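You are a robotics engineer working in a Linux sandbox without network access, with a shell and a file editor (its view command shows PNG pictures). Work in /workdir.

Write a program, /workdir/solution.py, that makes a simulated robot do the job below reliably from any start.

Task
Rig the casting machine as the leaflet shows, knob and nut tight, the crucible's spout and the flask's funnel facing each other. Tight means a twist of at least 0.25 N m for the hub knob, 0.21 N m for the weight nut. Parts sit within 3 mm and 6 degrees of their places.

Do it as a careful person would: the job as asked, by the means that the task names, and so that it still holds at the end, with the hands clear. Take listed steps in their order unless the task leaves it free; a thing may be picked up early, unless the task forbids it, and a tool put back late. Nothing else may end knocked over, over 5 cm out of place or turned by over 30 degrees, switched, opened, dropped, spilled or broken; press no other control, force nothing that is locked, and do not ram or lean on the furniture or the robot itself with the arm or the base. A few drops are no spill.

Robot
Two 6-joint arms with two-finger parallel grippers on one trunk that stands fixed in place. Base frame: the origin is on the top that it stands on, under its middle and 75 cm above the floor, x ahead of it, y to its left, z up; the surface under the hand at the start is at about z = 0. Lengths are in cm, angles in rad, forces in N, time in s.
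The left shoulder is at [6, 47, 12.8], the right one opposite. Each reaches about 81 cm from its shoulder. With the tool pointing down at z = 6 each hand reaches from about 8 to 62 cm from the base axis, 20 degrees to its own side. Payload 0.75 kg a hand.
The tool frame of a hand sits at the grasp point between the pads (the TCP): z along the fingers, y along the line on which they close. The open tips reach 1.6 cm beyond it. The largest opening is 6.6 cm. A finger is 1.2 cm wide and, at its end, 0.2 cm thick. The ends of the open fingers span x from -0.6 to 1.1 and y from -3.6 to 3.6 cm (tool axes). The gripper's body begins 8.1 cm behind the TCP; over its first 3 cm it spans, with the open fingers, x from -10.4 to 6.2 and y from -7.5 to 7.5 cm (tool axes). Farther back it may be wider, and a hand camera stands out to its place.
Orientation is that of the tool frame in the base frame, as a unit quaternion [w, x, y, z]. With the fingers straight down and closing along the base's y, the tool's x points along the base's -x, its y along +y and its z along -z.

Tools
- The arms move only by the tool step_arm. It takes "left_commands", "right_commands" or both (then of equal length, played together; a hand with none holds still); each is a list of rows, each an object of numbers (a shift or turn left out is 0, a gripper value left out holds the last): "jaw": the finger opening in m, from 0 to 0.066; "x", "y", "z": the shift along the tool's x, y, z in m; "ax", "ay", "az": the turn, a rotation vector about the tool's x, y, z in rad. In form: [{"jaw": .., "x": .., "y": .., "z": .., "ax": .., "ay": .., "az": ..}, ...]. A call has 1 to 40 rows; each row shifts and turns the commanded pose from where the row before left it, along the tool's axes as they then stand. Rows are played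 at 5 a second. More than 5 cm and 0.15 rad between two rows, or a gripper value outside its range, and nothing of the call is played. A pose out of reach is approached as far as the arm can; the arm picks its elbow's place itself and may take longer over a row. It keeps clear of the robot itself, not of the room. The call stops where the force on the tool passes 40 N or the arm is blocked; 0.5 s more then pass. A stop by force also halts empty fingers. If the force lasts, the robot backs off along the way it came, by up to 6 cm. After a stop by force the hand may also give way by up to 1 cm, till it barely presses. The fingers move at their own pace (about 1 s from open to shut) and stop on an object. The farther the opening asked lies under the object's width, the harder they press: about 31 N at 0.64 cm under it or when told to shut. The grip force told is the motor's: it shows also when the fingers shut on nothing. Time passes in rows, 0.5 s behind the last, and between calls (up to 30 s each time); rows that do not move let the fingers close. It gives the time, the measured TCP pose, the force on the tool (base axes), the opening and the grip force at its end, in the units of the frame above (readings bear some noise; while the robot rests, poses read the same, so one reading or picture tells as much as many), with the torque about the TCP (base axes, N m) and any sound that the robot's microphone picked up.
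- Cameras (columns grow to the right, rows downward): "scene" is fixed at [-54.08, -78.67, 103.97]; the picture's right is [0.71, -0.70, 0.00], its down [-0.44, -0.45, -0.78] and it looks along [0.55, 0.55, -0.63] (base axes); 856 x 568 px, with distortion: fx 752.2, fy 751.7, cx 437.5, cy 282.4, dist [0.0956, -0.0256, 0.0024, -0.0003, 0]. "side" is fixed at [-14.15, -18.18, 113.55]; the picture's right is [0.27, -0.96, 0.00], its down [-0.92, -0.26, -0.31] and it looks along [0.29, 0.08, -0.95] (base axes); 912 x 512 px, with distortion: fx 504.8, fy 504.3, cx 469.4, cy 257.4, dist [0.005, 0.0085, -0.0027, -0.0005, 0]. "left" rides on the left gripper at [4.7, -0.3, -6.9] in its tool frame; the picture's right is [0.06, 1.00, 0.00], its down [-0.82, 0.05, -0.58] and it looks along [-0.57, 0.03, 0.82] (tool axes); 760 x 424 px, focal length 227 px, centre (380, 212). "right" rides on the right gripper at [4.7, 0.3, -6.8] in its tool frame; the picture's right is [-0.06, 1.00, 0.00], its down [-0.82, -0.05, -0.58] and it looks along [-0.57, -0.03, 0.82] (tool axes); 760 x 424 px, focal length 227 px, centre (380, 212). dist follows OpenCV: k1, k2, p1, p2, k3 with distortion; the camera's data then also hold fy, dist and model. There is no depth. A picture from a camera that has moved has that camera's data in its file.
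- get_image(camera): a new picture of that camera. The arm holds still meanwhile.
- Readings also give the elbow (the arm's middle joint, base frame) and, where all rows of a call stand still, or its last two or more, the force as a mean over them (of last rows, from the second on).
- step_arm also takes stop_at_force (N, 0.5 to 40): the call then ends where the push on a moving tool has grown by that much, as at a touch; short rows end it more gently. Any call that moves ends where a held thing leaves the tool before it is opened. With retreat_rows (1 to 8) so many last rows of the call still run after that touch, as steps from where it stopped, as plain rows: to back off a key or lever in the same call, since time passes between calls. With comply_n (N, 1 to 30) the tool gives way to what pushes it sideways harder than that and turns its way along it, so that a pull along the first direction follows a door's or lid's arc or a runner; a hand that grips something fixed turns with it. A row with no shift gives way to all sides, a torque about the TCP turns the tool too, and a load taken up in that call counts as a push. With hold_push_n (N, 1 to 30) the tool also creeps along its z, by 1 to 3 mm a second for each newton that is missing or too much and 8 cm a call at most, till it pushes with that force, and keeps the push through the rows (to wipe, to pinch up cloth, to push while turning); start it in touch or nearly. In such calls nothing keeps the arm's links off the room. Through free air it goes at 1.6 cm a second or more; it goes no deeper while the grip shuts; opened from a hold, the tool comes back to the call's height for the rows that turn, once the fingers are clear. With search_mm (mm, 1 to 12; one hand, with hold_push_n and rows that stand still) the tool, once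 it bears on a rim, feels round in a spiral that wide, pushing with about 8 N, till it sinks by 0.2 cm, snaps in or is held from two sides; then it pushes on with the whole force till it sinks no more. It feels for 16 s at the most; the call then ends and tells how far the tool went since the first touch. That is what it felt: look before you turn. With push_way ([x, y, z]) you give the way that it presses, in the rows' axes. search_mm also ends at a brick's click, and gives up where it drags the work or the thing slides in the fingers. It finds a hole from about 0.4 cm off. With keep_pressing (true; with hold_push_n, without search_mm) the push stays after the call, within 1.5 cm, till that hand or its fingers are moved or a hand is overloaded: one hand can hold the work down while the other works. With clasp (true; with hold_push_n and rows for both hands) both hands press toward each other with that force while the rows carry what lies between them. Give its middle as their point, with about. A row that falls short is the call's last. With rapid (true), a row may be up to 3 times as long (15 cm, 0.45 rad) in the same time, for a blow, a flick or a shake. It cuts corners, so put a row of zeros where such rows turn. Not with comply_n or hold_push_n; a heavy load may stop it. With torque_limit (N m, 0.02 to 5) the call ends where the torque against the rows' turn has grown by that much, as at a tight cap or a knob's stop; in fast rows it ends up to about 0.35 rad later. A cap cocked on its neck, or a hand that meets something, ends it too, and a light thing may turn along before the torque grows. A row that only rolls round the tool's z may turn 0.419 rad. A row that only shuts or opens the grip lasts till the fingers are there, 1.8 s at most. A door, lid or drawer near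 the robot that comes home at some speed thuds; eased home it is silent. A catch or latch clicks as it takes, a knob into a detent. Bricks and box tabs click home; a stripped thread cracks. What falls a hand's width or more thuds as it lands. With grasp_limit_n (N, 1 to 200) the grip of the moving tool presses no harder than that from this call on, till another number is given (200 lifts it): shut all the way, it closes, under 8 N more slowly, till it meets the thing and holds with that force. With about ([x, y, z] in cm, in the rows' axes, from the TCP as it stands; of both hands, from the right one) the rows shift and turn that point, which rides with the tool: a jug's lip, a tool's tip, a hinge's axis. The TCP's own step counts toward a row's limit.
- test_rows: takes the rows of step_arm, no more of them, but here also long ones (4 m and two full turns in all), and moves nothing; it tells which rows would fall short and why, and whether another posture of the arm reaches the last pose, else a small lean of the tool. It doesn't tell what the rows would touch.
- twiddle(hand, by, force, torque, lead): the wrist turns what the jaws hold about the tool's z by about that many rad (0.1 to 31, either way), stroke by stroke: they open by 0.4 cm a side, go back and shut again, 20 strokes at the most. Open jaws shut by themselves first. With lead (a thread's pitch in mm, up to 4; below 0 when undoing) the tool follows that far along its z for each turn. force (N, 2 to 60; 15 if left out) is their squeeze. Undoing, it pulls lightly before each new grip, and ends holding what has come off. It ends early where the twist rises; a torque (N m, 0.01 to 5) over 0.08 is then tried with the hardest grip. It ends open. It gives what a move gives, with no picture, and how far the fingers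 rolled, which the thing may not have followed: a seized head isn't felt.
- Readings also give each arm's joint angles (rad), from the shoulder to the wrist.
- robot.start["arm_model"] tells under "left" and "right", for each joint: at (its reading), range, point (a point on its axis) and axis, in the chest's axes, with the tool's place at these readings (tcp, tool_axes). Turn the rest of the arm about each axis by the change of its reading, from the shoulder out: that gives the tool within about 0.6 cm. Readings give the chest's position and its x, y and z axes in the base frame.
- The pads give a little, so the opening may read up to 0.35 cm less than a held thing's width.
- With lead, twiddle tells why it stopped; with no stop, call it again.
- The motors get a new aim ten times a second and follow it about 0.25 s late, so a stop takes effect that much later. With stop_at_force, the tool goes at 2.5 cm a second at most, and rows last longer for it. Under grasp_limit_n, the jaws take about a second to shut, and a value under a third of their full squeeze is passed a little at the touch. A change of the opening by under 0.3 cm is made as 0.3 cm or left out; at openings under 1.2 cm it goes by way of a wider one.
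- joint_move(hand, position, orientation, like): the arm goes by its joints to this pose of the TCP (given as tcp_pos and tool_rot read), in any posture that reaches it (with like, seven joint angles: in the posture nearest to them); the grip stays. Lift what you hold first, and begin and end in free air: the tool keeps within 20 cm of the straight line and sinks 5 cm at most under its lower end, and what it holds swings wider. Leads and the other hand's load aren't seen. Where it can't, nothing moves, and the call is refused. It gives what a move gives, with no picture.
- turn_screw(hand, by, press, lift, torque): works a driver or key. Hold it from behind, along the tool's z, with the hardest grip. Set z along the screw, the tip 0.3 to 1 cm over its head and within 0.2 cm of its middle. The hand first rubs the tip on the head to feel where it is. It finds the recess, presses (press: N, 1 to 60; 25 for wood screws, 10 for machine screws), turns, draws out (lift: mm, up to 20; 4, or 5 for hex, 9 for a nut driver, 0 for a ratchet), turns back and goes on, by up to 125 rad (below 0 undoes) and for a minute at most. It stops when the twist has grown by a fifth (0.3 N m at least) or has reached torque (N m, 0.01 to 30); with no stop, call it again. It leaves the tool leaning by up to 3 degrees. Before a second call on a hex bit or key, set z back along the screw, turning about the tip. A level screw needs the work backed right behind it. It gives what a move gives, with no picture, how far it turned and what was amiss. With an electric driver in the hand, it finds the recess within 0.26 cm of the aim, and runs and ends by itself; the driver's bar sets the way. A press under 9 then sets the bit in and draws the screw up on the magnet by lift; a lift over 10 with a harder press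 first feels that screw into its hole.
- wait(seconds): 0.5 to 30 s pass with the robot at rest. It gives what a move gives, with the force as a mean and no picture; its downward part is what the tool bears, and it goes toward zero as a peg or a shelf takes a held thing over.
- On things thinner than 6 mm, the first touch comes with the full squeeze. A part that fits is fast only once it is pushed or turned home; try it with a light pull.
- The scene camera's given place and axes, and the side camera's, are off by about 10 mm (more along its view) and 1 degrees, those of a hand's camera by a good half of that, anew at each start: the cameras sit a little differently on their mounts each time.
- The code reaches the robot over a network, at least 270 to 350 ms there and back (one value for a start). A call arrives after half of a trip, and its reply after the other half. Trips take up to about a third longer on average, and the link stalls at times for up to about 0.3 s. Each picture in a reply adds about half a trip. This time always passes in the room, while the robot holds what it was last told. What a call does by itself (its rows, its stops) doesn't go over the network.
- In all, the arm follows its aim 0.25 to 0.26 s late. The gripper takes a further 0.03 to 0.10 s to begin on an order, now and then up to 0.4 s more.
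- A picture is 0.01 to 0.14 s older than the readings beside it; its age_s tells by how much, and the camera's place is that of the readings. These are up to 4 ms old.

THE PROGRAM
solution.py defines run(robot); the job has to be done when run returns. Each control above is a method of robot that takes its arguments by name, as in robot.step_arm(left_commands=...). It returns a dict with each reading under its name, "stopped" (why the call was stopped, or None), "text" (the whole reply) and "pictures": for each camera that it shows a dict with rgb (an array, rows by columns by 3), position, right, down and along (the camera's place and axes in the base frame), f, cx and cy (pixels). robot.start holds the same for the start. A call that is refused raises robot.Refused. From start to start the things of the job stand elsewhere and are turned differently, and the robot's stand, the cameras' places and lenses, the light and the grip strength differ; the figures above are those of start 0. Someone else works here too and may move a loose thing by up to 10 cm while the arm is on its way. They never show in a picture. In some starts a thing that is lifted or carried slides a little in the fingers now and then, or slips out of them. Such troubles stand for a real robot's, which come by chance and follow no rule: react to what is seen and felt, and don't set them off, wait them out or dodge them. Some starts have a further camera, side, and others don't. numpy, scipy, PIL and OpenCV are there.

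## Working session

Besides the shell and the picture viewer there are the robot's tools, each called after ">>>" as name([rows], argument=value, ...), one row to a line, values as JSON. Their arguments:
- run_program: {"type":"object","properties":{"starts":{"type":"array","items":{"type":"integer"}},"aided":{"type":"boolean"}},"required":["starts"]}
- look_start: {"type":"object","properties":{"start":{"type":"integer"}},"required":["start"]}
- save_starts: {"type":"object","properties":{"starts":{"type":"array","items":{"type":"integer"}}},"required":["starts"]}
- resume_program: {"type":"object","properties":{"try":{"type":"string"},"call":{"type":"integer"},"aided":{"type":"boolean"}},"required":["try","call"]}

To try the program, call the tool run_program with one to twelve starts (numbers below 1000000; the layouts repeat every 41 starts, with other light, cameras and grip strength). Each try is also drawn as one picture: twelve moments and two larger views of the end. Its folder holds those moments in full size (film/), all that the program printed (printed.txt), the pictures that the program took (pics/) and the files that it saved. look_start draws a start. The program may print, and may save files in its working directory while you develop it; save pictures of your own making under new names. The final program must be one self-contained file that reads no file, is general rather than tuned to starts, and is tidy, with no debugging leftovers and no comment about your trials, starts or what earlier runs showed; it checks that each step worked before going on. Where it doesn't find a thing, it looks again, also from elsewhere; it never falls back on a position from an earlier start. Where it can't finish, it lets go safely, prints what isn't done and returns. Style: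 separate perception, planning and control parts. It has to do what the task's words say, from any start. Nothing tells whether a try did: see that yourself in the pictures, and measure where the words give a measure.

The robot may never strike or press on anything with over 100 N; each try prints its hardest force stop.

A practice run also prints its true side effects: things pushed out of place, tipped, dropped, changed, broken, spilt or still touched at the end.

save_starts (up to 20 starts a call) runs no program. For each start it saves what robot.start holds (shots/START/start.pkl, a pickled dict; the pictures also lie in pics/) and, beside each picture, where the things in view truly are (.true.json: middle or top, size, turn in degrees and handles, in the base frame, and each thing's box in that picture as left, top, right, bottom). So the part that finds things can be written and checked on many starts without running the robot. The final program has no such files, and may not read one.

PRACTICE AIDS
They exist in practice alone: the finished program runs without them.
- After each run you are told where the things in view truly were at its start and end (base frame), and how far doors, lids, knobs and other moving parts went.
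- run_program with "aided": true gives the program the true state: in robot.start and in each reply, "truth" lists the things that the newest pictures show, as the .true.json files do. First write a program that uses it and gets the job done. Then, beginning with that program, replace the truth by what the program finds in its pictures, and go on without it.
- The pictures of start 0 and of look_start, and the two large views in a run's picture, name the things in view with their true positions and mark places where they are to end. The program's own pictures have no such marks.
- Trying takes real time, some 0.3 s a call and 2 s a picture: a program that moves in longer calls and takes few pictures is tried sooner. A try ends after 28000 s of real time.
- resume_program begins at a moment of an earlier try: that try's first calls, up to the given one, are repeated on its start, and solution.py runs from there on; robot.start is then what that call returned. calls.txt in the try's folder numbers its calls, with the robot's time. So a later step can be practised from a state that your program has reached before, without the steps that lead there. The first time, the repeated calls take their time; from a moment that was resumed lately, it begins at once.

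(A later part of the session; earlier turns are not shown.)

```bash
cd /workdir && cat src/c_models.py src/d_view.py
```

```text
# ======================================================================================
# What the things look like
#
# Each body's origin is the middle of its underside. The machine's x axis runs from the
# spindle toward the flask, and every part's x axis lies that way once it is mounted.
# ======================================================================================

HUB_TOP, SPINDLE_TOP = 6.2, 9.6
SOCKET, SOCKET_TOP = np.array([5.19, -3.65]), 3.55
BAR_THICKNESS, BAR_BALANCE, DRIVE_PIN = 1.2, 3.0, -2.5
STUD, STUD_TOP = -11.5, 6.8
CARRIAGE_AT, CRADLE_AT, PLATE_AT, PIN_SPREAD = 7.2, 14.2, 17.3, 1.4
CARD_SLOPE, CARD_HEIGHT = 3.0, 27.0
FLASK_END, PAD = 2.745, 0.35
THREAD = 0.15 / (2 * np.pi)
ALONG_X = turn(Y * np.pi / 2)


def base_shape():
    s = Shape(0.2)
    s.lathe([(7.6, 0), (7.6, 0.58)], rims=(0, 1))
    s.lathe([(5.04, 0.58), (4.86, 4.0), (4.5, 4.7), (3.8, 5.0)], limbs=(0,))
    s.lathe([(3.18, 5.0), (3.18, HUB_TOP - 0.13), (3.05, HUB_TOP)], rims=(1,))
    s.lathe([(0.49, HUB_TOP), (0.49, SPINDLE_TOP - 0.1), (0.39, SPINDLE_TOP)], rims=(2,), limbs=(0,))
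    s.lathe([(0.27, HUB_TOP), (0.27, 7.0)], pose([DRIVE_PIN, 0, 0]), rims=(0,), limbs=(0,))
    socket = pose([*SOCKET, 0])
    s.lathe([(0.9, 0.58), (0.9, SOCKET_TOP)], socket, rims=(1,), limbs=(0,), hollows=[s.bore(0.475, 1, SOCKET_TOP, socket)])
    s.circle(0.475, SOCKET_TOP, socket)
    for angle in np.radians([-90, -135, 135, 45]):
        s.circle(0.42, 0.78, pose([6.5 * np.cos(angle), 6.5 * np.sin(angle), 0]))
    return s


def bar_shape():
    s, t, drive = Shape(0.2), BAR_THICKNESS, pose([DRIVE_PIN, 0, 0])
    _, top = s.block((-14.2, -1.81, 0), (PLATE_AT + 0.5, 1.81, t), [s.bore(0.51, 0, t), s.bore(0.31, 0, t, drive)])
    for i in (0, 2, 3):
        s.line(top[i], top[(i + 1) % 4])
    s.circle(0.51, t)
    s.circle(0.31, t, drive)
    bottom, top = s.block((PLATE_AT - 0.03, -2.68, t), (PLATE_AT + 0.48, 2.68, 7.37))
    s.loop(top)
    for a, b in zip(bottom, top):
        s.line(a, b)
    s.lathe([(0.39, t), (0.39, STUD_TOP - 0.08), (0.31, STUD_TOP)], pose([STUD, 0, 0]), rims=(0, 2), limbs=(0,))
    for x in np.add.outer([CARRIAGE_AT, CRADLE_AT], [-PIN_SPREAD, PIN_SPREAD]).flat:
        s.lathe([(0.285, t), (0.285, t + 0.8)], pose([x, 0, 0]), rims=(0,), limbs=(0,))
    return s


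def ring_shape(profile, hole, rims, limbs=(0,), boss=None):
    s, height = Shape(), profile[-1][1]
    s.lathe(profile, rims=rims, limbs=limbs, hollows=[s.bore(hole, 0, height)])
    s.circle(hole, height)
    if boss:
        s.lathe([(boss, 0), (boss, profile[0][1])], rims=(0,), limbs=(0,), hollows=[s.bore(hole, 0, height)])
    return s


def washer_shape():
    return ring_shape([(1.49, 0), (1.49, 0.78), (1.47, 0.8)], 0.57, rims=(2,), limbs=())


def weight_shape():
    return ring_shape([(2.28, 0.05), (2.28, 1.3), (2.24, 1.38)], 0.49, rims=(0, 2))


def knob_shape():
    return ring_shape([(2.0, 0.85), (2.0, 2.05), (1.86, 2.2)], 0.68, rims=(0, 1, 2), boss=1.15)


def nut_shape():
    return ring_shape([(1.48, 0.52), (1.48, 1.55), (1.45, 1.6)], 0.44, rims=(0, 2), boss=0.88)


def carriage_shape():
    s, holes = Shape(), [pose([x, 0, 0]) for x in (-PIN_SPREAD, PIN_SPREAD)]
    bottom, top = s.block((-2.4, -2.4, 0), (2.4, 2.4, 0.9), [s.bore(0.35, 0, 0.9, hole) for hole in holes])
    s.box_edges(bottom, top)
    for hole in holes:
        s.circle(0.35, 0.9, hole)
    s.lathe([(2.22, 0.9), (2.22, 1.77), (2.19, 1.8)], rims=(1,), limbs=(0,), hollows=[s.bore(1.8, 0.9, 1.8)])
    s.circle(1.8, 1.8)
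    return s


def cradle_shape():
    s, holes = Shape(), [pose([x, 0, 0]) for x in (-PIN_SPREAD, PIN_SPREAD)]
    s.block((-2.4, -2.6, 0), (2.4, 2.6, 0.9), [s.bore(0.355, 0, 0.9, hole) for hole in holes])
    for hole in holes:
        s.circle(0.355, 0.9, hole)
    section = np.array([(-2.6, 0), (-2.6, 2.7), (-0.82, 0.9), (0.82, 0.9), (2.6, 2.7), (2.6, 0)])
    for way in (-1, 1):
        s.solid(np.array([(x, way * y, z) for x in (-2.4, 2.4) for y, z in ((0.82, 0.9), (2.6, 0.9), (2.6, 2.7))]))
    s.box_edges(np.c_[np.full(6, -2.4), section], np.c_[np.full(6, 2.4), section])
    return s


def flask_shape():
    s = Shape()
    s.lathe([(2.49, -FLASK_END), (2.49, FLASK_END)], pose(rotation=ALONG_X), rims=(0, 1), limbs=(0,))
    return s


def crucible_shape():
    s = Shape()
    well = [s.turned([(1.28, 0.68), (2.04, 3.71)], outer=True)]
    s.lathe([(1.57, 0), (1.9, 2.5)], rims=(0,), limbs=(0,), hollows=well)
    s.lathe([(1.9, 2.5), (2.43, 3.67), (2.35, 3.7)], rims=(1,), hollows=well)
    s.circle(2.03, 3.7)
    s.circle(1.28, 0.68)
    s.lathe([(0.69, 2.3), (0.69, 3.82)], pose([0, 0, 2.82], ALONG_X), rims=(1,), limbs=(0,))
    return s


def rod_shape():
    s = Shape()
    s.lathe([(0.7, 7.7), (0.7, 9.82), (0.55, 10)], rims=(0, 1), limbs=(0,))
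    s.lathe([(0.4, 0.1), (0.4, 7.7)], rims=(0,), limbs=(0,))
    s.lathe([(0.3, 0), (0.4, 0.1)])
    return s


def finger_edges(gap):
    """The fingers' sharp outline, in the tool's frame."""
    s = Shape()
    for way in (-1, 1):
        front, back, outer, heel, shin = ([x, way * (gap / 2 + y), z] for x, y, z in (
            (0.865, 0, 1.6), (-0.105, 0, 1.6), (0.865, 0.13, 1.6), (-2.66, 0.72, -5.4), (1.78, 2.225, -3.0)))
        s.line(front, back)
        s.line(back, heel)
        s.line(outer, shin)
    return s


@functools.lru_cache(maxsize=8)
def finger_solids(gap):
    """The fingers, a little enlarged, as far as they block the hand camera's view."""
    blade = [(0.95, -0.06, 1.68), (-0.19, -0.06, 1.68), (0.95, 0.2, 1.68), (-0.19, 0.2, 1.68),
             (-2.76, 0.62, -5.4), (2.3, 0.5, -5.4), (2.4, 3.4, -5.4), (-2.76, 3.4, -5.4)]
    root = [(x, y, z) for y in (0.55, 3.4) for x, z in ((0.4, -3), (1.9, -3.2), (2.5, -3.8), (2.8, -4.6), (2.8, -9),
                                                        (-2.8, -9), (-2.8, -5.5))]
    s = Shape()
    for way in (-1, 1):
        for corners in (blade, root):
            s.solid((np.array(corners) + [0, gap / 2, 0]) * [1, way, 1])
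    return s


def finger_sweep(width, gap):
    """The room that the fingers take as they open from width to gap."""
    s = Shape()
    for way in (-1, 1):
        s.solid(np.array([(x, way * y, z) for back, front, thick, z in ((-0.15, 0.92, 0.2, 1.6), (-1.85, 1.9, 2.3, -3))
                          for x in (back, front) for y in (width / 2, gap / 2 + thick)]))
        s.block((-3.3, way * (width / 2), -8), (2.7, way * (gap / 2 + 2.5), -3))
    return s


def hand_shape():
    """The gripper behind its fingers: rail, camera, the bracket opposite to it, and wrist."""
    s = Shape()
    s.block((-3, -7.5, -11), (2.8, 7.5, -7.9))
    s.block((2, -1.3, -10), (6.5, 1.3, -6.8))
    s.block((-10.6, -3, -16), (-2, 3, -10))
    s.block((-3.5, -3.5, -24), (3.5, 3.5, -11))
    return s


HAND = hand_shape()
SEEN, BARE, WOOD, RED, GREEN, BLUE, YELLOW, GREY, PALE, DARK = 1 << np.arange(10, dtype=np.uint16)


class Kind:
    """A sort of thing.

    colour is the flag that most of it shows, patch the length and width that it covers at the height
    level when it stands on the table, and period the turn about its z after which it looks the same.
    """

    def __init__(self, name, shape, colour, patch, level, period=2 * np.pi, count=1):
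        self.name, self.shape, self.colour, self.patch, self.level = name, shape, colour, patch, level
        self.period, self.count = period, count
        self.core = shape.hulls[0].mean(axis=0)


BASE = Kind("base", base_shape(), GREEN, (13, 13), 0.6)
BAR = Kind("casting arm", bar_shape(), GREY, (30, 3.5), 1.5)
WASHER = Kind("washer", washer_shape(), PALE, (2.6, 2.6), 1.2, period=0)
KNOB = Kind("hub knob", knob_shape(), DARK, (3.6, 3.6), 2.0, period=0)
WEIGHT = Kind("weight", weight_shape(), RED, (4, 4), 1.4, period=0, count=3)
NUT = Kind("weight nut", nut_shape(), YELLOW, (2.6, 2.6), 1.6, period=0)
CARRIAGE = Kind("carriage", carriage_shape(), BLUE, (4.6, 4.6), 1.2, period=np.pi)
CRADLE = Kind("cradle", cradle_shape(), DARK, (4.8, 4.8), 1.4, period=np.pi)
FLASK = Kind("flask", flask_shape(), GREY, (5, 5), 2.8, period=np.pi)
CRUCIBLE = Kind("crucible", crucible_shape(), GREY, (4.2, 4.2), 3.0)
ROD = Kind("stop rod", rod_shape(), YELLOW, (1.4, 1.4), 9.8, period=0)
PARTS = BAR, WEIGHT, CARRIAGE, ROD, NUT, CRUCIBLE, CRADLE, KNOB, FLASK, WASHER


# ======================================================================================
# Perception: pictures, and bodies fitted to their edges
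# ======================================================================================

class View:
    """A hand camera's picture, and the pose that the camera is believed to have had."""

    DIRECTIONS = 8

    def __init__(self, picture, camera):
        self.rgb = np.ascontiguousarray(picture["rgb"])
        self.f, self.centre = picture["f"], np.array([picture["cx"], picture["cy"]]) - 0.5
        self.size = np.array(self.rgb.shape[1::-1])
        self.tone = cv2.GaussianBlur((self.rgb.astype(np.float32) ** 2).astype(np.uint16), (0, 0), 0.6)
        self.camera = camera
        self.blockers = []

    def project(self, local):
        return self.centre + self.f * local[..., :2] / np.maximum(local[..., 2:], 1e-3)

    def pixel(self, points):
        return self.project(apply(inverse(self.camera), points))

    def inside(self, pixels, margin=2):
        return np.all((pixels >= margin) & (pixels <= self.size - 1 - margin), axis=-1)

    def rays(self, pixels):
        pixels = np.asarray(pixels, float)
        local = np.concatenate([(pixels - self.centre) / self.f, np.ones(pixels.shape[:-1] + (1,))], axis=-1)
        return local @ self.camera[:3, :3].T

    def on_level(self, pixels, z):
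        rays = self.rays(pixels)
        return self.camera[:3, 3] + rays * (z - self.camera[2, 3]) / np.minimum(rays[..., 2:], -1e-3)

    def depth(self, point):
        return (point - self.camera[:3, 3]) @ self.camera[:3, 2]

    def light(self, pixels):
        """The linear light, from 0 to 1, at an array of pixels."""
        pixels = pixels.astype(np.float32)
        tone = cv2.remap(self.tone, pixels[..., 0], pixels[..., 1], cv2.INTER_LINEAR, borderMode=cv2.BORDER_REPLICATE)
        return tone * np.float32(255 ** -2)

    def ridges(self):
        """For each of some directions, how clearly an edge runs across it at each pixel (0 to 255)."""
        tone = self.tone * np.float32(255 ** -2)
        mean = np.full(3, 1 / 3, np.float32)
        across, down = (cv2.Sobel(tone, -1, dx, 1 - dx, scale=1 / 8) / (tone @ mean + 0.01)[..., None] for dx in (1, 0))
        layers = []
        for angle in np.arange(self.DIRECTIONS) * np.pi / self.DIRECTIONS:
            c, s = np.float32(np.cos(angle)), np.float32(np.sin(angle))
            power, stray = ((change * change) @ (9 * mean) - 8 * (change @ mean) ** 2
                            for change in (c * across + s * down, c * down - s * across))
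            clear = power / (power + 2 * stray + 0.2 ** 2)
            layers.append(cv2.dilate((255 * clear).astype(np.uint8), np.ones((2, 2))))
        return np.array(layers)

    def silhouette(self, bodies, grow=0):
        """Which pixels the bodies (shape, pose) cover."""
        mask = np.zeros(self.size[::-1], np.uint8)
        for shape, where in bodies:
            for corners in shape.hulls:
                seen = apply(inverse(self.camera) @ where, corners)
                if (seen[:, 2] > 0.3).sum() > 2:
                    pixels = np.clip(self.project(seen[seen[:, 2] > 0.3]), -9000, 9000)
                    cv2.fillConvexPoly(mask, cv2.convexHull(np.round(pixels).astype(np.int32)), 1)
        return cv2.dilate(mask, np.ones((2 * grow + 1,) * 2)) > 0

    def look_up(self, image, points):
        """An image's values where the points show, and zero for those outside the picture."""
        seen = apply(inverse(self.camera), points)
        pixels = np.round(self.project(seen))
        shown = self.inside(pixels, 0) & (seen[..., 2] > 1)
        column, row = np.moveaxis(np.where(shown[..., None], pixels, 0).astype(int), -1, 0)
        return image[row, column] * shown

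    def riders(self):
        """The bodies that ride with the camera and block its view."""
        return [(shape, self.camera @ local) for shape, local in self.blockers]

    def hidden(self, points, others=(), least=0.04):
        """Which points lie behind one of the other (shape, pose), or behind what rides with the camera."""
        hidden, eye = np.zeros(len(points), bool), self.camera[:3, 3]
        ways = unit(points - eye)
        for shape, where in self.riders() + list(others):
            to, radius = where[:3, :3] @ shape.ball[0] + where[:3, 3] - eye, shape.ball[1]
            near = np.flatnonzero(~hidden & (to @ to - np.maximum(ways @ to, 0) ** 2 < radius ** 2))
            if near.size:
                back = inverse(where)
                hidden[near] = shape.hides(apply(back, eye), apply(back, points[near]), least)
        return hidden

    def outline(self, shape, where, others=(), pitch=2.0):
        """The visible edge points of a body and their directions, in its own frame, about pitch pixels apart."""
        local = inverse(self.camera) @ where
        points, tangents = shape.edges(inverse(local)[:3, 3])
        seen = apply(local, points)
        pixels = self.project(seen)
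        stride = np.linalg.norm(self.project(seen + shape.spacing * tangents @ local[:3, :3].T) - pixels, axis=1)
        count = np.floor(np.cumsum(np.minimum(stride / pitch, 1)))
        keep = (np.diff(count, prepend=-1) > 0) & (seen[:, 2] > 1) & self.inside(pixels)
        points, tangents = points[keep], tangents[keep]
        keep = ~self.hidden(apply(where, points), [(shape, where)] + list(others))
        return points[keep], tangents[keep]

    def normals(self, where, points, tangents):
        """The pixels of a body's edge points, and the edges' normals there."""
        pixels = self.pixel(apply(where, points))
        along = unit(self.pixel(apply(where, points + 0.01 * tangents)) - pixels)
        return pixels, np.c_[-along[:, 1], along[:, 0]]

    def crossings(self, pixels, normals, reach, count=3):
        """The strongest edges along each normal: their offsets in pixels and their strengths."""
        offsets = np.arange(-reach - 1.5, reach + 1.6, 0.5)
        line = pixels[:, None] + offsets[None, :, None] * normals[:, None]
        side = np.c_[normals[:, 1], -normals[:, 0]][:, None]
        tone = sum(self.light(line + s * side) for s in (-1, 0, 1)) / 3
        change = tone[:, 2:] - tone[:, :-2]
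        grey = change.mean(axis=2)
        slope = np.sqrt(grey ** 2 + 3 * ((change - grey[..., None]) ** 2).sum(axis=2))
        before, at, after = slope[:, :-2], slope[:, 1:-1], slope[:, 2:]
        strength = np.where((at >= before) & (at > after), at, 0) / (2 * tone[:, 2:-2].mean(axis=2) + 0.02)
        place = offsets[2:-2] + 0.25 * (before - after) / np.minimum(before - 2 * at + after, -1e-6)
        best = np.argsort(-strength, axis=1)[:, :count]
        return np.take_along_axis(place, best, 1), np.take_along_axis(strength, best, 1)


class Match:
    """A body's outline in one picture, and the edges that lie within reach pixels of it."""

    FEWEST = 12

    def __init__(self, view, shape, where, others, reach):
        self.view = view
        self.points, tangents = view.outline(shape, where, others)
        self.count = len(self.points)
        if self:
            self.pixels, self.normals = view.normals(where, self.points, tangents)
            self.offsets, strengths = view.crossings(self.pixels, self.normals, reach)
            self.merits = (strengths ** 2 / (strengths ** 2 + 0.06 ** 2)
                           * np.sqrt(strengths / (strengths.max(axis=1, keepdims=True) + 1e-6)))

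    def __bool__(self):
        return self.count >= self.FEWEST

    def gaps(self, where, width):
        """How far each outline point lies from its likeliest edge, and how much that edge counts."""
        moved = np.sum((self.view.pixel(apply(where, self.points)) - self.pixels) * self.normals, axis=1)
        gaps = self.offsets - moved[:, None]
        merits = self.merits / (1 + (gaps / width) ** 2) ** 2
        pick = np.arange(self.count), np.argmax(merits, axis=1)
        return gaps[pick], merits[pick]

    def support(self, where):
        """The share of the outline that lies on an edge."""
        return float(self.gaps(where, 1.2)[1].mean())

    def equations(self, where, width):
        """The normal equations for nudging the body onto the edges."""
        gaps, weights = self.gaps(where, width)
        view, levers = self.view, self.points @ where[:3, :3].T
        seen = apply(inverse(view.camera), levers + where[:3, 3])
        slopes = view.f / seen[:, 2:] * np.c_[self.normals, -np.sum(self.normals * seen[:, :2], axis=1) / seen[:, 2]]
        slopes = slopes @ view.camera[:3, :3].T
        jacobian = np.c_[slopes, np.cross(levers, slopes)]
        weighted = jacobian.T * (weights / width ** 2)
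        return weighted @ jacobian, weighted @ gaps


class Fit:
    """A body's pose as found in pictures.

    support is the share of its visible outline that lies on an edge, count the number of outline
    points, spread the covariance of a nudge to the pose, and cover the share that has the right colour.
    """

    def __init__(self, where, support=0.0, count=0, spread=np.eye(6)):
        self.pose, self.support, self.count, self.spread = where, support, count, spread
        self.cover = 0.0


def narrowing(reach):
    return np.geomspace(reach * 0.8, max(0.3 * reach, 0.7), 4)


def fit_edges(views, shape, guess, sigma, others=(), reaches=(6, 3, 2), prior=None, about=None):
    """Refines a body's pose until its outline lies on the pictures' edges.

    sigma holds the standard errors of the prior pose (the guess, if none is given): three shifts
    of the point about (its origin, if none is given) and three turns.
    """
    where, prior = guess, guess if prior is None else prior
    lever = carried(np.zeros(3) if about is None else about - prior[:3, 3])
    pull = lever.T @ np.diag(1 / np.asarray(sigma, float) ** 2) @ lever
    for reach in reaches:
        matches = list(filter(None, (Match(view, shape, where, others, reach) for view in views)))
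        if not matches:
            return Fit(guess)
        for width in narrowing(reach):
            information, push = map(sum, zip(*(match.equations(where, width) for match in matches)))
            where = nudged(where, np.linalg.solve(information + pull, push + pull @ difference(prior, where)))
    counts = [match.count for match in matches]
    return Fit(where, np.average([match.support(where) for match in matches], weights=counts), sum(counts),
               np.linalg.inv(information + pull))


def slide(views, shape, guess, shifts, others=(), least=0):
    """Tries a body at many shifts; gives the pose whose outline meets the most edges, and that share.

    An outline of under least points counts as that long.
    """
    total, count = np.zeros(len(shifts)), 0
    for view in views:
        points, tangents = view.outline(shape, guess, others, pitch=4.0)
        thin = slice(None, None, len(points) // 120 + 1)
        pixels, normals = view.normals(guess, points[thin], tangents[thin])
        seen = apply(inverse(view.camera) @ guess, points[thin]).astype(np.float32)
        moves = (shifts @ view.camera[:3, :3]).astype(np.float32)
        scale = np.float32(view.f) / np.maximum(seen[:, 2:] + moves[:, 2], 1)
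        column, row = (np.clip((seen[:, i, None] + moves[:, i]) * scale + np.float32(view.centre[i] + 1), 0,
                               view.size[i] - 1).astype(np.int32) for i in (0, 1))
        layer = np.round(np.arctan2(normals[:, 1], normals[:, 0]) * view.DIRECTIONS / np.pi).astype(np.int32)
        index = ((layer % view.DIRECTIONS)[:, None] * int(view.size[1]) + row) * int(view.size[0]) + column
        total += view.ridges.ravel().take(index).sum(axis=0)
        count += len(pixels)
    best = np.argmax(total)
    return shifted(guess, shifts[best]), total[best] / 255 / max(count, least, Match.FEWEST)


def lattice(reach, pitch, axes=np.eye(3)):
    """Shifts of up to reach along each of three axes."""
    steps = [np.arange(-(r // p), r // p + 0.5) * p for r, p in np.broadcast(reach, np.ones(3) * pitch)]
    return np.stack(np.meshgrid(*steps), axis=-1).reshape(-1, 3) @ axes.T


class Eye:
    """Where an arm's fingers and camera truly are at given joint readings; learnt from the pictures."""

    SIGMA = np.r_[[0.02] * 3, [0.05] * 3, [0.6] * 3, [0.006] * 2, 0.1, 0.1, 0.25, [0.005] * 3]

    def __init__(self, model, mount):
        self.model, self.kin, self.mount = model, model, mount
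        self.errors = np.zeros(self.SIGMA.size)
        self.table_tint = None

    def find_mount(self, pictures, gap):
        """Finds the camera's place on the hand from the outline of the fingers."""
        blend = np.sqrt(np.mean([picture["rgb"].astype(np.float32) ** 2 for picture in pictures], axis=0))
        view, fingers = View(dict(pictures[0], rgb=blend), self.mount), finger_edges(gap)
        shifts = lattice((1.5, 1.5, 0), 0.05, self.mount[:3, :3])
        guesses = [slide([view], fingers, pose(depth * self.mount[:3, 2]), shifts)[0] for depth in np.linspace(-1.5, 1.5, 11)]
        fit = max((fit_edges([view], fingers, guess, [0.5] * 3 + [0.01] * 3, reaches=(8, 6, 3, 2), prior=np.eye(4))
                   for guess in guesses), key=lambda found: found.support)
        self.mount = inverse(fit.pose) @ self.mount
        return fit

    def find_table_tint(self, shots):
        """Notes how the table top looks to this camera: it is what most of the pictures show."""
        tints = np.vstack([shot.tint()[shot.table_pixels()][::20] for shot in shots])
        tint = np.median(tints, axis=0)
        for reach in (0.2, 0.1, 0.06):
            tint = np.median(tints[np.linalg.norm(tints[:, 1:] - tint[1:], axis=1) < reach], axis=0)
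        self.table_tint = tint

    def camera(self, q):
        return self.kin.forward(q)[0] @ self.mount

    def jacobian(self, q):
        camera = self.camera(q)
        return np.column_stack([difference(self.model.corrected(self.errors + step).forward(q)[0] @ self.mount, camera)
                                for step in 1e-4 * np.eye(self.errors.size)]) / 1e-4

    def prior(self):
        return self.SIGMA, -self.errors

    def nudge(self, change):
        self.errors = self.errors + change
        self.kin = self.model.corrected(self.errors)


class Shot(View):
    """A view whose camera may stand a little off from where the arm's readings put it."""

    def __init__(self, picture, eye, q, gap):
        super().__init__(picture, eye.camera(q))
        self.eye, self.q, self.sigma = eye, q, np.array([0.07] * 3 + [0.003] * 3)
        self.blockers = [(finger_solids(gap), inverse(eye.mount))]

    @property
    def tool(self):
        return self.camera @ inverse(self.eye.mount)

    def from_tool(self):
        """This shot with the tool's frame for the outer one."""
        view = copy.copy(self)
        view.camera = self.eye.mount
        return view

    def tint(self):
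        """Each pixel's brightness, and its red and its blue against its green, as logarithms."""
        red, green, blue = np.moveaxis(np.log(cv2.GaussianBlur(self.rgb, (0, 0), 0.8) + np.float32(4)), 2, 0)
        return np.dstack([(red + green + blue) / 3, red - green, blue - green])

    def unblocked(self):
        return ~self.silhouette(self.riders(), 3)

    def table_pixels(self):
        spots = self.on_level(np.dstack(np.meshgrid(*map(np.arange, self.size))), 0)
        return self.unblocked() & (abs(spots[..., 0] - 30) < 25) & (abs(spots[..., 1]) < 45)

    def colours(self):
        """Each pixel's colours as flags, judged against the table top; none where the hand is in the way."""
        light, red, blue = np.moveaxis(self.tint() - self.eye.table_tint.astype(np.float32), 2, 0)
        hue, glare = 1.75 * red + blue, self.rgb[..., 0] > 240
        grey = (red > -0.36) & (red < -0.09) & (blue > 0.06) & (blue < 0.38)
        tests = {SEEN: True, BARE: (abs(hue) < 0.09) & (blue > -0.13) & (blue < 0.065),
                 WOOD: (hue < -0.09) & (blue > -0.4) & np.where(glare, blue < 0.08, (red > -0.2) & (blue < -0.02)),
                 RED: red > 0.3, GREEN: (red < -0.36) & (blue < 0.25), BLUE: (red < -0.25) & (blue > 0.4),
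                 YELLOW: np.where(glare & (red < -0.12), blue < 0.05, (blue < -0.4) & (red < 0.3)),
                 GREY: (red > -0.36) & (blue - red > 0.11) & (abs(blue + red) < 0.15),
                 PALE: grey & (light > -0.25), DARK: grey & (light < 0.1)}
        return (sum(np.uint16(flag) * test for flag, test in tests.items()) * self.unblocked()).astype(np.uint16)

    def prior(self):
        return self.sigma, difference(self.eye.camera(self.q), self.camera)

    def nudge(self, change):
        self.camera = nudged(self.camera, change)


def adjust(shots, things, eyes, reaches, rest=()):
    """Nudges cameras, things and the eyes' errors together until all outlines lie on the pictures' edges."""
    blocks = list(shots) + list(things) + list(eyes)
    ends = np.cumsum([block.prior()[0].size for block in blocks])
    slot = {block: np.arange(end - block.prior()[0].size, end) for block, end in zip(blocks, ends)}
    for reach in reaches:
        bodies = {thing: (thing.shape, thing.pose) for thing in list(things) + list(rest)}
        matches = [(thing, Match(shot, *bodies[thing], [bodies[b] for b in bodies if b is not thing], reach))
                   for shot in shots for thing in things if thing.may_show_in(shot)]
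        slopes = {shot: shot.eye.jacobian(shot.q) for shot in shots if shot.eye in slot}
        for width in narrowing(reach):
            information, push = np.zeros((ends[-1], ends[-1])), np.zeros(ends[-1])

            def add(index, jacobian, weight, drive):
                information[np.ix_(index, index)] += jacobian.T @ weight @ jacobian
                push[index] += jacobian.T @ drive

            for block in blocks:
                sigma, strain = block.prior()
                index, jacobian = slot[block], np.eye(sigma.size)
                if block in slopes:
                    index, jacobian = np.r_[index, slot[block.eye]], np.c_[jacobian, -slopes[block]]
                add(index, jacobian, np.diag(sigma ** -2.0), strain / sigma ** 2)
            for thing, match in matches:
                if match:
                    jacobian = np.c_[np.eye(6), -carried(thing.pose[:3, 3] - match.view.camera[:3, 3])]
                    add(np.r_[slot[thing], slot[match.view]], jacobian, *match.equations(thing.pose, width))
            change = np.linalg.solve(information, push)
            for block in blocks:
                block.nudge(change[slot[block]])
    return [(thing, match) for thing, match in matches if match]
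```

```bash
cd /workdir && cat src/e_scene.py src/f_find.py src/g_track.py
```

```text
class Thing:
    """One body in the room: its pose, and what is expected of that pose."""

    def __init__(self, kind, where):
        self.kind, self.shape, self.pose = kind, kind.shape, where
        lean = 0.3 if tilt(where) > 0.005 else 0.005
        self.ends_known = kind is not FLASK
        self.expected, self.sigma = where, np.array([3, 3, 3, lean, lean, 0.3])

    @property
    def body(self):
        return self.shape, self.pose

    @property
    def core(self):
        return apply(self.pose, self.kind.core)

    @property
    def middle(self):
        return apply(self.pose, self.shape.ball[0])

    def may_show_in(self, view):
        depth, radius = view.depth(self.middle), self.shape.ball[1]
        return (depth > -radius / 2 and np.linalg.norm(self.middle - view.camera[:3, 3]) < 45 + radius
                and view.inside(view.pixel(self.middle), -view.f * radius / max(depth, 1)))

    def expect(self, *sigma):
        self.expected, self.sigma = self.pose, np.array(sigma, float)

    def prior(self):
        return self.sigma, difference(self.expected, self.pose)

    def nudge(self, change):
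        self.pose = nudged(self.pose, change)


LOOSE, FLAT = np.array([1, 1, 1, 0.3, 0.3, 0.3]), np.array([1, 1, 1, 1e-3, 1e-3, 0.3])


class Plan:
    """A grid over the table top, onto which pictures are laid."""

    PITCH = 0.5
    LOW, HIGH = np.array([-10.0, -76.0]), np.array([74.0, 82.0])
    SPOTS = np.dstack(np.meshgrid(*map(np.arange, LOW, HIGH, (PITCH, PITCH)), indexing="ij"))
    FARTHEST = 55.0

    def __init__(self, shots, known):
        """What the known things cover in the shots is left out."""
        self.shots = shots
        self.colours = [shot.colours * ~shot.silhouette([thing.body for thing in known], 2) for shot in shots]

    @classmethod
    def cells(cls, points):
        cells = np.round((points[..., :2] - cls.LOW) / cls.PITCH).astype(int)
        return tuple(np.moveaxis(np.clip(cells, 0, np.array(cls.SPOTS.shape[:2]) - 1), -1, 0))

    def layer(self, z):
        """The colour flags that each shot shows at each spot at the height z."""
        points = np.dstack([self.SPOTS, np.full(self.SPOTS.shape[:2], z)])
        return np.array([shot.look_up(colours, points) * (np.linalg.norm(points - shot.camera[:3, 3], axis=2) < self.FARTHEST)
                         for shot, colours in zip(self.shots, self.colours)])

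    def share(self, colour, z):
        """The share of the shots that show the colour at each spot at the height z."""
        flags = self.layer(z)
        return (((flags & colour) > 0).sum(axis=0) / ((flags > 0).sum(axis=0) + 0.25)).astype(np.float32)

    def patches(self, kind, z, count, within=True):
        """The places, with their turns, that look most like a patch of this kind's colour and size."""
        share, (length, width) = self.share(kind.colour, z), kind.patch
        yaws = np.arange(0, np.pi, 0.04) if length > 2 * width else [0.0]
        offsets = lattice((length / 2 + 2, length / 2 + 2, 0), self.PITCH)
        responses = []
        for yaw in yaws:
            along, across = np.abs(offsets @ turn(yaw * Z))[:, :2].T
            outside = np.hypot(np.maximum(along - (length - width) / 2, 0), across) - width / 2
            core, rim = outside < 0.1, (outside > 0.6) & (outside < 2)
            kernel = (core / core.sum() - 0.8 * rim / rim.sum()).reshape(int(len(offsets) ** 0.5), -1).T
            responses.append(cv2.filter2D(share, -1, kernel))
        response, turned = np.max(responses, axis=0) * within, np.argmax(responses, axis=0)
        for _ in range(count):
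            peak = np.unravel_index(np.argmax(response), response.shape)
            if response[peak] < 0.12:
                return
            yield np.r_[self.SPOTS[peak], z], yaws[turned[peak]]
            response[np.linalg.norm(self.SPOTS - self.SPOTS[peak], axis=2) < max(0.4 * length, 2.5)] = 0


def attitudes(kind, yaw, tilts):
    """Rotations in which a thing may lie, leaning by each of the tilts."""
    if kind is BAR:
        return [turn((yaw + end) * Z) @ turn(way * lean * X) for end in (0, np.pi) for lean in tilts for way in {1, -1 if lean else 1}]
    yaws = np.arange(0, kind.period - 0.01, np.pi / 12) if kind.period else [0.0]
    leans = [lean * np.array([np.cos(a), np.sin(a), 0]) for lean in tilts
             for a in np.linspace(0, 2 * np.pi, max(1, round(13 * np.sin(lean))), endpoint=False)]
    return [turn(lean) @ turn(yaw * Z) for lean in leans for yaw in yaws]


def cover(shots, kind, where, others):
    """The share of a thing's visible surface that has its colour."""
    skin = kind.shape.skin[kind.shape.skin[:, 2] > 7.7] if kind is ROD else kind.shape.skin
    middle = skin.mean(axis=0)
    points = apply(where, middle + 0.85 * (skin[::len(skin) // 150 + 1] - middle))
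    flags = np.concatenate([shot.look_up(shot.colours, points[~shot.hidden(points, others)]) for shot in shots])
    return ((flags & kind.colour) > 0).sum() / max((flags > 0).sum(), 10)


def best_views(shots, point, count):
    """The shots that show a point from nearest by."""
    around = point + lattice(1.5, (1.5, 1.5, 3))
    merits = [(shot.look_up(shot.colours, around) > 0).mean() / np.linalg.norm(shot.camera[:3, 3] - point) for shot in shots]
    return [shots[i] for i in np.argsort(merits)[::-1][:count] if merits[i] > 0.006]


def examine(shots, kind, spot, yaw, tilts, others=()):
    """Fits a thing of this kind to what shows at a spot; gives the likeliest Fit."""
    shape, large = kind.shape, kind.patch[0] > 10
    shots = best_views(shots, spot, 8 if large else 5)
    shifts = (lattice((4, 1.2, 0.75), (0.4, 0.2, 0.25), turn(yaw * Z)) if kind is BAR else
              lattice((3.6, 3.6, 1.5), (0.3, 0.3, 1.5)) if large else lattice((1.4, 1.4, 0.6), (0.2, 0.2, 0.3)))
    trials = []
    for rotation in attitudes(kind, yaw, tilts):
        guess = pose([*(spot - rotation @ kind.core)[:2], 0.6 - shape.lowest(rotation)], rotation)
        trials.append(slide(shots[:3], shape, guess, shifts, others))
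    fits = [Fit(pose(spot))]
    for guess, _ in sorted(trials, key=lambda trial: -trial[1])[:5]:
        if large:
            guess = fit_edges(shots, shape, guess, [1, 1, 2, 0.2, 0.2, 0.2], others, (14, 10, 6, 4)).pose
        if kind is BAR:
            guess = slide(shots, shape, guess, lattice((6, 0.3, 0.3), 0.15, guess[:3, :3]), others)[0]
        fits.append(fit_edges(shots, shape, guess, LOOSE, others, (5, 3, 2)))
    return settle(shots, kind, max(fits, key=lambda fit: fit.support), others)


def settle(shots, kind, fit, others):
    """The fit with its colour judged, or one that has the thing lie flat if that is about as good."""
    where = fit.pose
    if kind is FLASK:
        where = fit.pose = pose(where[:3, 3], turn(swing(where[:3, 2], Z - where[2, 0] * where[:3, 0])) @ where[:3, :3])
    if fit.count and tilt(where) < 0.5 and kind is not BASE:
        top = pose([0, 0, kind.shape.hulls[0][:, 2].max() * (kind is not FLASK)])
        guess = nudged(where @ top, np.r_[0, 0, 0, swing(where[:3, 2], Z)]) @ inverse(top)
        flat = fit_edges(shots, kind.shape, guess, FLAT, others, (4, 3, 2))
        fit = flat if flat.support > fit.support - 0.05 else fit
    fit.cover = cover(shots, kind, fit.pose, others) if fit.count else 0.0
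    return fit


def opened(mask, *size):
    return cv2.morphologyEx(mask.astype(np.uint8), cv2.MORPH_OPEN, np.ones(size)) > 0


def grown(mask, *size):
    return cv2.dilate(mask.astype(np.uint8), np.ones(size)) > 0


def clutter(shots, known, top):
    """How high the things stand, at each spot of the plan, that are neither the base nor a part.

    What a shot shows bare table through is free, and so is what lies over a broad wooden board.
    Whatever stands up from such a board may be thin and tall, and whatever stands wide across
    the far side is a leaflet that leans back.
    """
    plan = Plan(shots, known)
    wooden = ~grown(~grown(plan.share(WOOD, 1.0) > 0.4, 11, 11), 11, 11)
    boards = grown(opened(wooden, 15, 15), 5, 5)
    for i, colours in enumerate(plan.colours):
        bare, low = (~grown((colours & flags) == 0, 4, 4) for flags in (BARE, BARE | WOOD))
        plan.colours[i] = (colours & SEEN) * ((colours & BARE) == 0) + BARE * bare + WOOD * low

    def filled(z, free):
        flags = np.bitwise_or.reduce(plan.layer(z))
        return ((flags & SEEN) > 0) & ((flags & free) == 0)

    taken = np.zeros_like(top)
    for thing in known:
        taken[Plan.cells(apply(thing.pose, thing.shape.skin))] = True
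    taken = grown(taken, 3, 3)
    foot = (opened(filled(0.4, BARE) & ~taken, 3, 3) | filled(0.8, BARE) & wooden) & (top | (Plan.SPOTS[..., 0] > 0))
    heights, stack = np.where(foot | opened(wooden, 15, 15), 1.0, 0.0), foot & ~taken
    for z in np.arange(1.6, 18, 0.8):
        stack = opened(foot & grown(stack, 3, 3) & np.where(boards | (z > 2.5), filled(z, WOOD), filled(z, BARE)), 3, 3)
        heights[stack] = z + 0.4
    heights[opened((heights > 3.5) & boards, 3, 3)] = 17
    cards = grown(opened(filled(1.6, WOOD) & (Plan.SPOTS[..., 0] > 30), 9, 49), 9, 5) & foot
    return np.where(cards, np.minimum(CARD_SLOPE * Plan.PITCH * np.cumsum(cards, axis=0), CARD_HEIGHT), heights)


class Scene:
    """What is known of the room: the base, the parts, and whatever else stands on the table."""

    def __init__(self, eyes):
        self.eyes, self.things, self.base, self.mounted = eyes, [], None, {}
        self.top = np.ones(Plan.SPOTS.shape[:2], bool)
        self.heights = np.zeros(self.top.shape)

    def all_of(self, kind):
        return [thing for thing in self.things if thing.kind is kind]

    def loose(self, kind=None):
        return [thing for thing in self.things[1:] if kind in (None, thing.kind) and thing not in self.mounted.values()]

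    def bodies(self, but=None, near=None):
        return [thing.body for thing in self.things if thing is not but
                and (near is None or np.linalg.norm(thing.middle - near) < thing.shape.ball[1] + 8)]

    def missing(self):
        return [kind for kind in PARTS if len(self.all_of(kind)) < kind.count]

    def obstacles(self, but=None, more=()):
        """Points on everything that stands on the table, but for one thing and with more bodies."""
        beside = cv2.erode(self.heights, np.ones((3, 3)))
        points = [np.c_[Plan.SPOTS[self.heights > 0], self.heights[self.heights > 0]]]
        for z in np.arange(0.5, CARD_HEIGHT, 1.0):
            side = (self.heights > z) & (beside < z)
            points.append(np.c_[Plan.SPOTS[side], np.full(side.sum(), z)])
        points += [apply(where, shape.skin) for shape, where in self.bodies(but) + list(more)]
        return cKDTree(np.vstack(points))

    def find_base(self, shots):
        """Finds the base in each shot by itself, and learns the arms' errors from that; gives the shots that show it."""
        fits = {}
        for shot in shots:
            for spot, yaw in Plan([shot], []).patches(BASE, 2.0, 2):
                fit = examine([shot], BASE, spot, yaw, [0])
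                if fit.support > 0.5 and fit.cover > 0.4 and fit.count > 200:
                    fits[shot] = fit
                    break
        agreeing = [[shot for shot in fits if np.all(abs(difference(fits[shot].pose, fit.pose)) < [7, 7, 7, 0.25, 0.25, 0.25])]
                    for fit in fits.values()]
        showing = max(agreeing, key=len, default=[])
        if showing:
            first = fits[showing[0]].pose
            self.base = Thing(BASE, pose(first[:3, 3] * [1, 1, 0], turn(heading(first[:3, 0]) * Z)))
            self.base.sigma = np.array([9, 9, 0.01, 1e-3, 1e-3, 1])
            self.things = [self.base]
            for shot in showing:
                shot.camera = self.base.pose @ inverse(fits[shot].pose) @ shot.camera
            adjust(showing, self.things, self.eyes, (2, 2))
            for shot in set(shots) - set(showing):
                shot.camera = shot.eye.camera(shot.q)
        return showing

    def find_top(self, shots):
        """Finds how far the table top goes."""
        bare = cv2.morphologyEx((Plan(shots, []).share(BARE, 0) > 0.5).astype(np.uint8), cv2.MORPH_OPEN, np.ones((7, 7)))
        _, labels, stats, _ = cv2.connectedComponentsWithStats(bare)
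        wide = bare * (stats[labels, cv2.CC_STAT_AREA] * Plan.PITCH ** 2 > 150).astype(np.uint8)
        self.top = cv2.fillConvexPoly(np.zeros_like(bare), cv2.convexHull(cv2.findNonZero(wide)), 1) > 0

    def find_parts(self, shots, kinds, tilts, within=True):
        """Adds the things of these kinds that the shots show; tells whether there were any."""
        before = len(self.things)
        for kind in kinds:
            doubtful, wanted = [], kind.count - len(self.all_of(kind))
            for spot, yaw in Plan(shots, self.things).patches(kind, kind.level, wanted + 5, self.top & within):
                fit = examine(shots, kind, spot, yaw, tilts[:2] if kind is BAR else tilts[:1], self.bodies(near=spot))
                if fit.support > 0.62 and self.credible(kind, fit):
                    self.things.append(Thing(kind, (fit if kind.period else self.leaning(shots, kind, fit, tilts[:2])).pose))
                elif fit.cover > 0.5:
                    doubtful.append(fit)
                if len(self.all_of(kind)) == kind.count:
                    break
            for fit in sorted(doubtful, key=lambda fit: -fit.support * fit.cover)[:wanted + 1]:
                if len(self.all_of(kind)) < kind.count:
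                    fit = self.leaning(shots, kind, fit, tilts)
                    if self.credible(kind, fit):
                        self.things.append(Thing(kind, fit.pose))
        return len(self.things) > before

    def refine(self, shots):
        """Fits the things, the cameras and the arms' errors to all the shots together."""
        adjust(shots, self.things, self.eyes, (6, 4, 3))
        for i, thing in enumerate(self.things):
            if thing is not self.base:
                views, others = best_views(shots, thing.core, 6), self.bodies(but=thing)
                fit = fit_edges(views, thing.shape, thing.pose, LOOSE, others, (3, 2))
                self.things[i] = Thing(thing.kind, settle(views, thing.kind, fit, others).pose)
        adjust(shots, self.things, self.eyes, (2, 2))

    def leaning(self, shots, kind, fit, tilts):
        """The better of a fit and one that has the thing lean."""
        if kind is BAR or len(tilts) < 2:
            return fit
        spot = apply(fit.pose, kind.core)
        other = examine(shots, kind, spot, 0, tilts[1:], self.bodies(near=spot))
        return other if other.support > fit.support + 0.02 and self.credible(kind, other) else fit

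    def credible(self, kind, fit):
        taken = any(np.linalg.norm(thing.core - apply(fit.pose, kind.core)) < 1.5 for thing in self.things)
        floor = fit.pose[2, 3] + kind.shape.lowest(fit.pose[:3, :3])
        return fit.support > 0.55 and fit.cover > 0.55 and fit.count > 90 and -0.6 < floor < 8 and not taken


def fit_loose(scene, thing, shot, reach):
    """Fits a thing that is known to within reach, and notes its pose if it is still there."""
    others, lean = scene.bodies(but=thing, near=thing.middle), 0.1 if tilt(thing.pose) > 0.02 else 0.01
    guess = slide([shot], thing.shape, thing.pose, lattice((reach, reach, reach / 2), reach / 8), others)[0]
    fit = fit_edges([shot], thing.shape, guess, [reach / 2, reach / 2, reach / 4, lean, lean, 0.1], others, (5, 3, 2),
                    prior=thing.pose, about=thing.core)
    fit.cover = cover([shot], thing.kind, fit.pose, others)
    D("  loose", thing.kind.name, "sup %.2f cov %.2f n %d" % (fit.support, fit.cover, fit.count), mmdeg(difference(fit.pose, thing.pose)))
    if fit.support < 0.45 or fit.cover < 0.4 or fit.count < 30:
        return False
    thing.pose = fit.pose
    return True


def fit_held(shot, shape, hold, known):
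    """A held body's pose in the tool's frame; it may have slid or swung between the pads since it was at hold.

    known tells whether hold was itself found in a picture.
    """
    view, pinch = shot.from_tool(), np.array([PAD, 0, 1.0])
    free = [0.3, 0.05, 0.3, 0.02, 0.2, 0.03]
    steady = fit_edges([view], shape, hold, [0.03] * 3 + [0.01] * 3 if known else [0.15, 0.08, 0.1, 0.02, 0.05, 0.03],
                       reaches=(3, 2) if known else (7, 4, 2), about=pinch)
    swings = [pose(pinch, turn(angle * Y)) @ pose(-pinch) @ hold for angle in np.arange(-0.6, 0.61, 0.1)]
    trials = [slide([view], shape, guess, lattice((1.2, 0.1, 1.2), 0.08), least=40) for guess in swings]
    moved = max((fit_edges([view], shape, guess, free, reaches=(4, 3, 2), about=pinch)
                 for guess, _ in sorted(trials, key=lambda trial: -trial[1])[:3]), key=lambda fit: fit.support)
    D("  held sup %.2f n %d" % (steady.support, steady.count), mmdeg(difference(steady.pose, hold)), "moved %.2f" % moved.support, mmdeg(difference(moved.pose, hold)))
    return moved if moved.support > steady.support + 0.05 else steady


def fit_machine(scene, shot, shaky=False):
    """Moves the machine to where this shot shows it; gives the share of its outline that was found.

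    shaky tells that the casting arm may have moved on the hub.
    """
    machine, bar = [scene.base, *scene.mounted.values()], scene.mounted.get(STEPS[0])
    frame, believed = machine[:2], shot.camera
    rest = [thing for thing in scene.things if thing not in frame and thing.may_show_in(shot)]
    scene.base.expect(*[1e-3] * 3, *[1e-4] * 3)
    if bar:
        bar.expect(*([0.05, 0.05, 0.1, 0.02, 0.02, 0.03] if shaky else [0.01] * 3 + [0.002] * 3))
    shot.sigma = np.array([0.2] * 3 + [0.005] * 3)
    matches = adjust([shot], frame, [], (9, 5, 3, 2), rest)
    support = sum(match.support(thing.pose) * match.count for thing, match in matches) / max(sum(m.count for _, m in matches), 60)
    change, shot.camera = believed @ inverse(shot.camera), believed
    D("  machine %.2f" % support, [(m.count, round(m.support(t.pose), 2)) for t, m in matches], mmdeg(difference(change @ machine[0].pose, machine[0].pose)), mmdeg(difference(bar.pose, bar.expected)) if bar else "")
    if support > 0.4:
        for thing in machine:
            thing.pose = change @ thing.pose
    return support > 0.4


def fit_mounted(scene, thing, shot, place):
    """Fits a part that was let go at or over its place; tells whether it shows there."""
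    others = scene.bodies(but=thing, near=thing.middle)
    guesses = [place, thing.pose, slide([shot], thing.shape, place, lattice((0.4, 0.4, 2), 0.08) + [0, 0, 1.5], others)[0]]
    fits = [fit_edges([shot], thing.shape, guess, [0.15, 0.15, 0.15, 0.05, 0.05, 0.05], others, (5, 3, 2)) for guess in guesses]
    D("  mounted", [("%.2f" % f.support, mmdeg(difference(f.pose, place))) for f in fits])
    fit = max(fits, key=lambda found: found.support + 0.04 * (found is fits[0]))
    thing.pose = fit.pose
    return fit.support > 0.4


def find_funnel(scene, flask, shot):
    """Turns the flask's pose so that its funnel is at -x, if the shot shows either end; the other end is plain."""
    way = np.sign((shot.camera[:3, 3] - flask.core) @ flask.pose[:3, 0])
    spots = lattice((0, 1.9, 1.9), 0.15)
    spots = spots[np.linalg.norm(spots, axis=1) < 1.9]
    points = apply(flask.pose, spots + way * FLASK_END * X)
    shown = shot.inside(shot.pixel(points)) & ~shot.hidden(points, scene.bodies(but=flask))
    if shown.mean() < 0.7 or way * unit(shot.camera[:3, 3] - points.mean(axis=0)) @ flask.pose[:3, 0] < 0.35:
        return False
    light, ramp = np.log(shot.light(shot.pixel(points[shown])[None])[0].mean(axis=1) + 0.005), spots[shown] + X
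    roughness = np.std(light - ramp @ np.linalg.lstsq(ramp, light, rcond=None)[0])
    D("  funnel", way, "%.3f" % roughness, shown.mean())
    if 0.1 < roughness < 0.15:
        return False
    if (roughness > 0.15) == (way > 0):
        flask.pose = flask.pose @ pose(rotation=turn(np.pi * Z))
    return True
```

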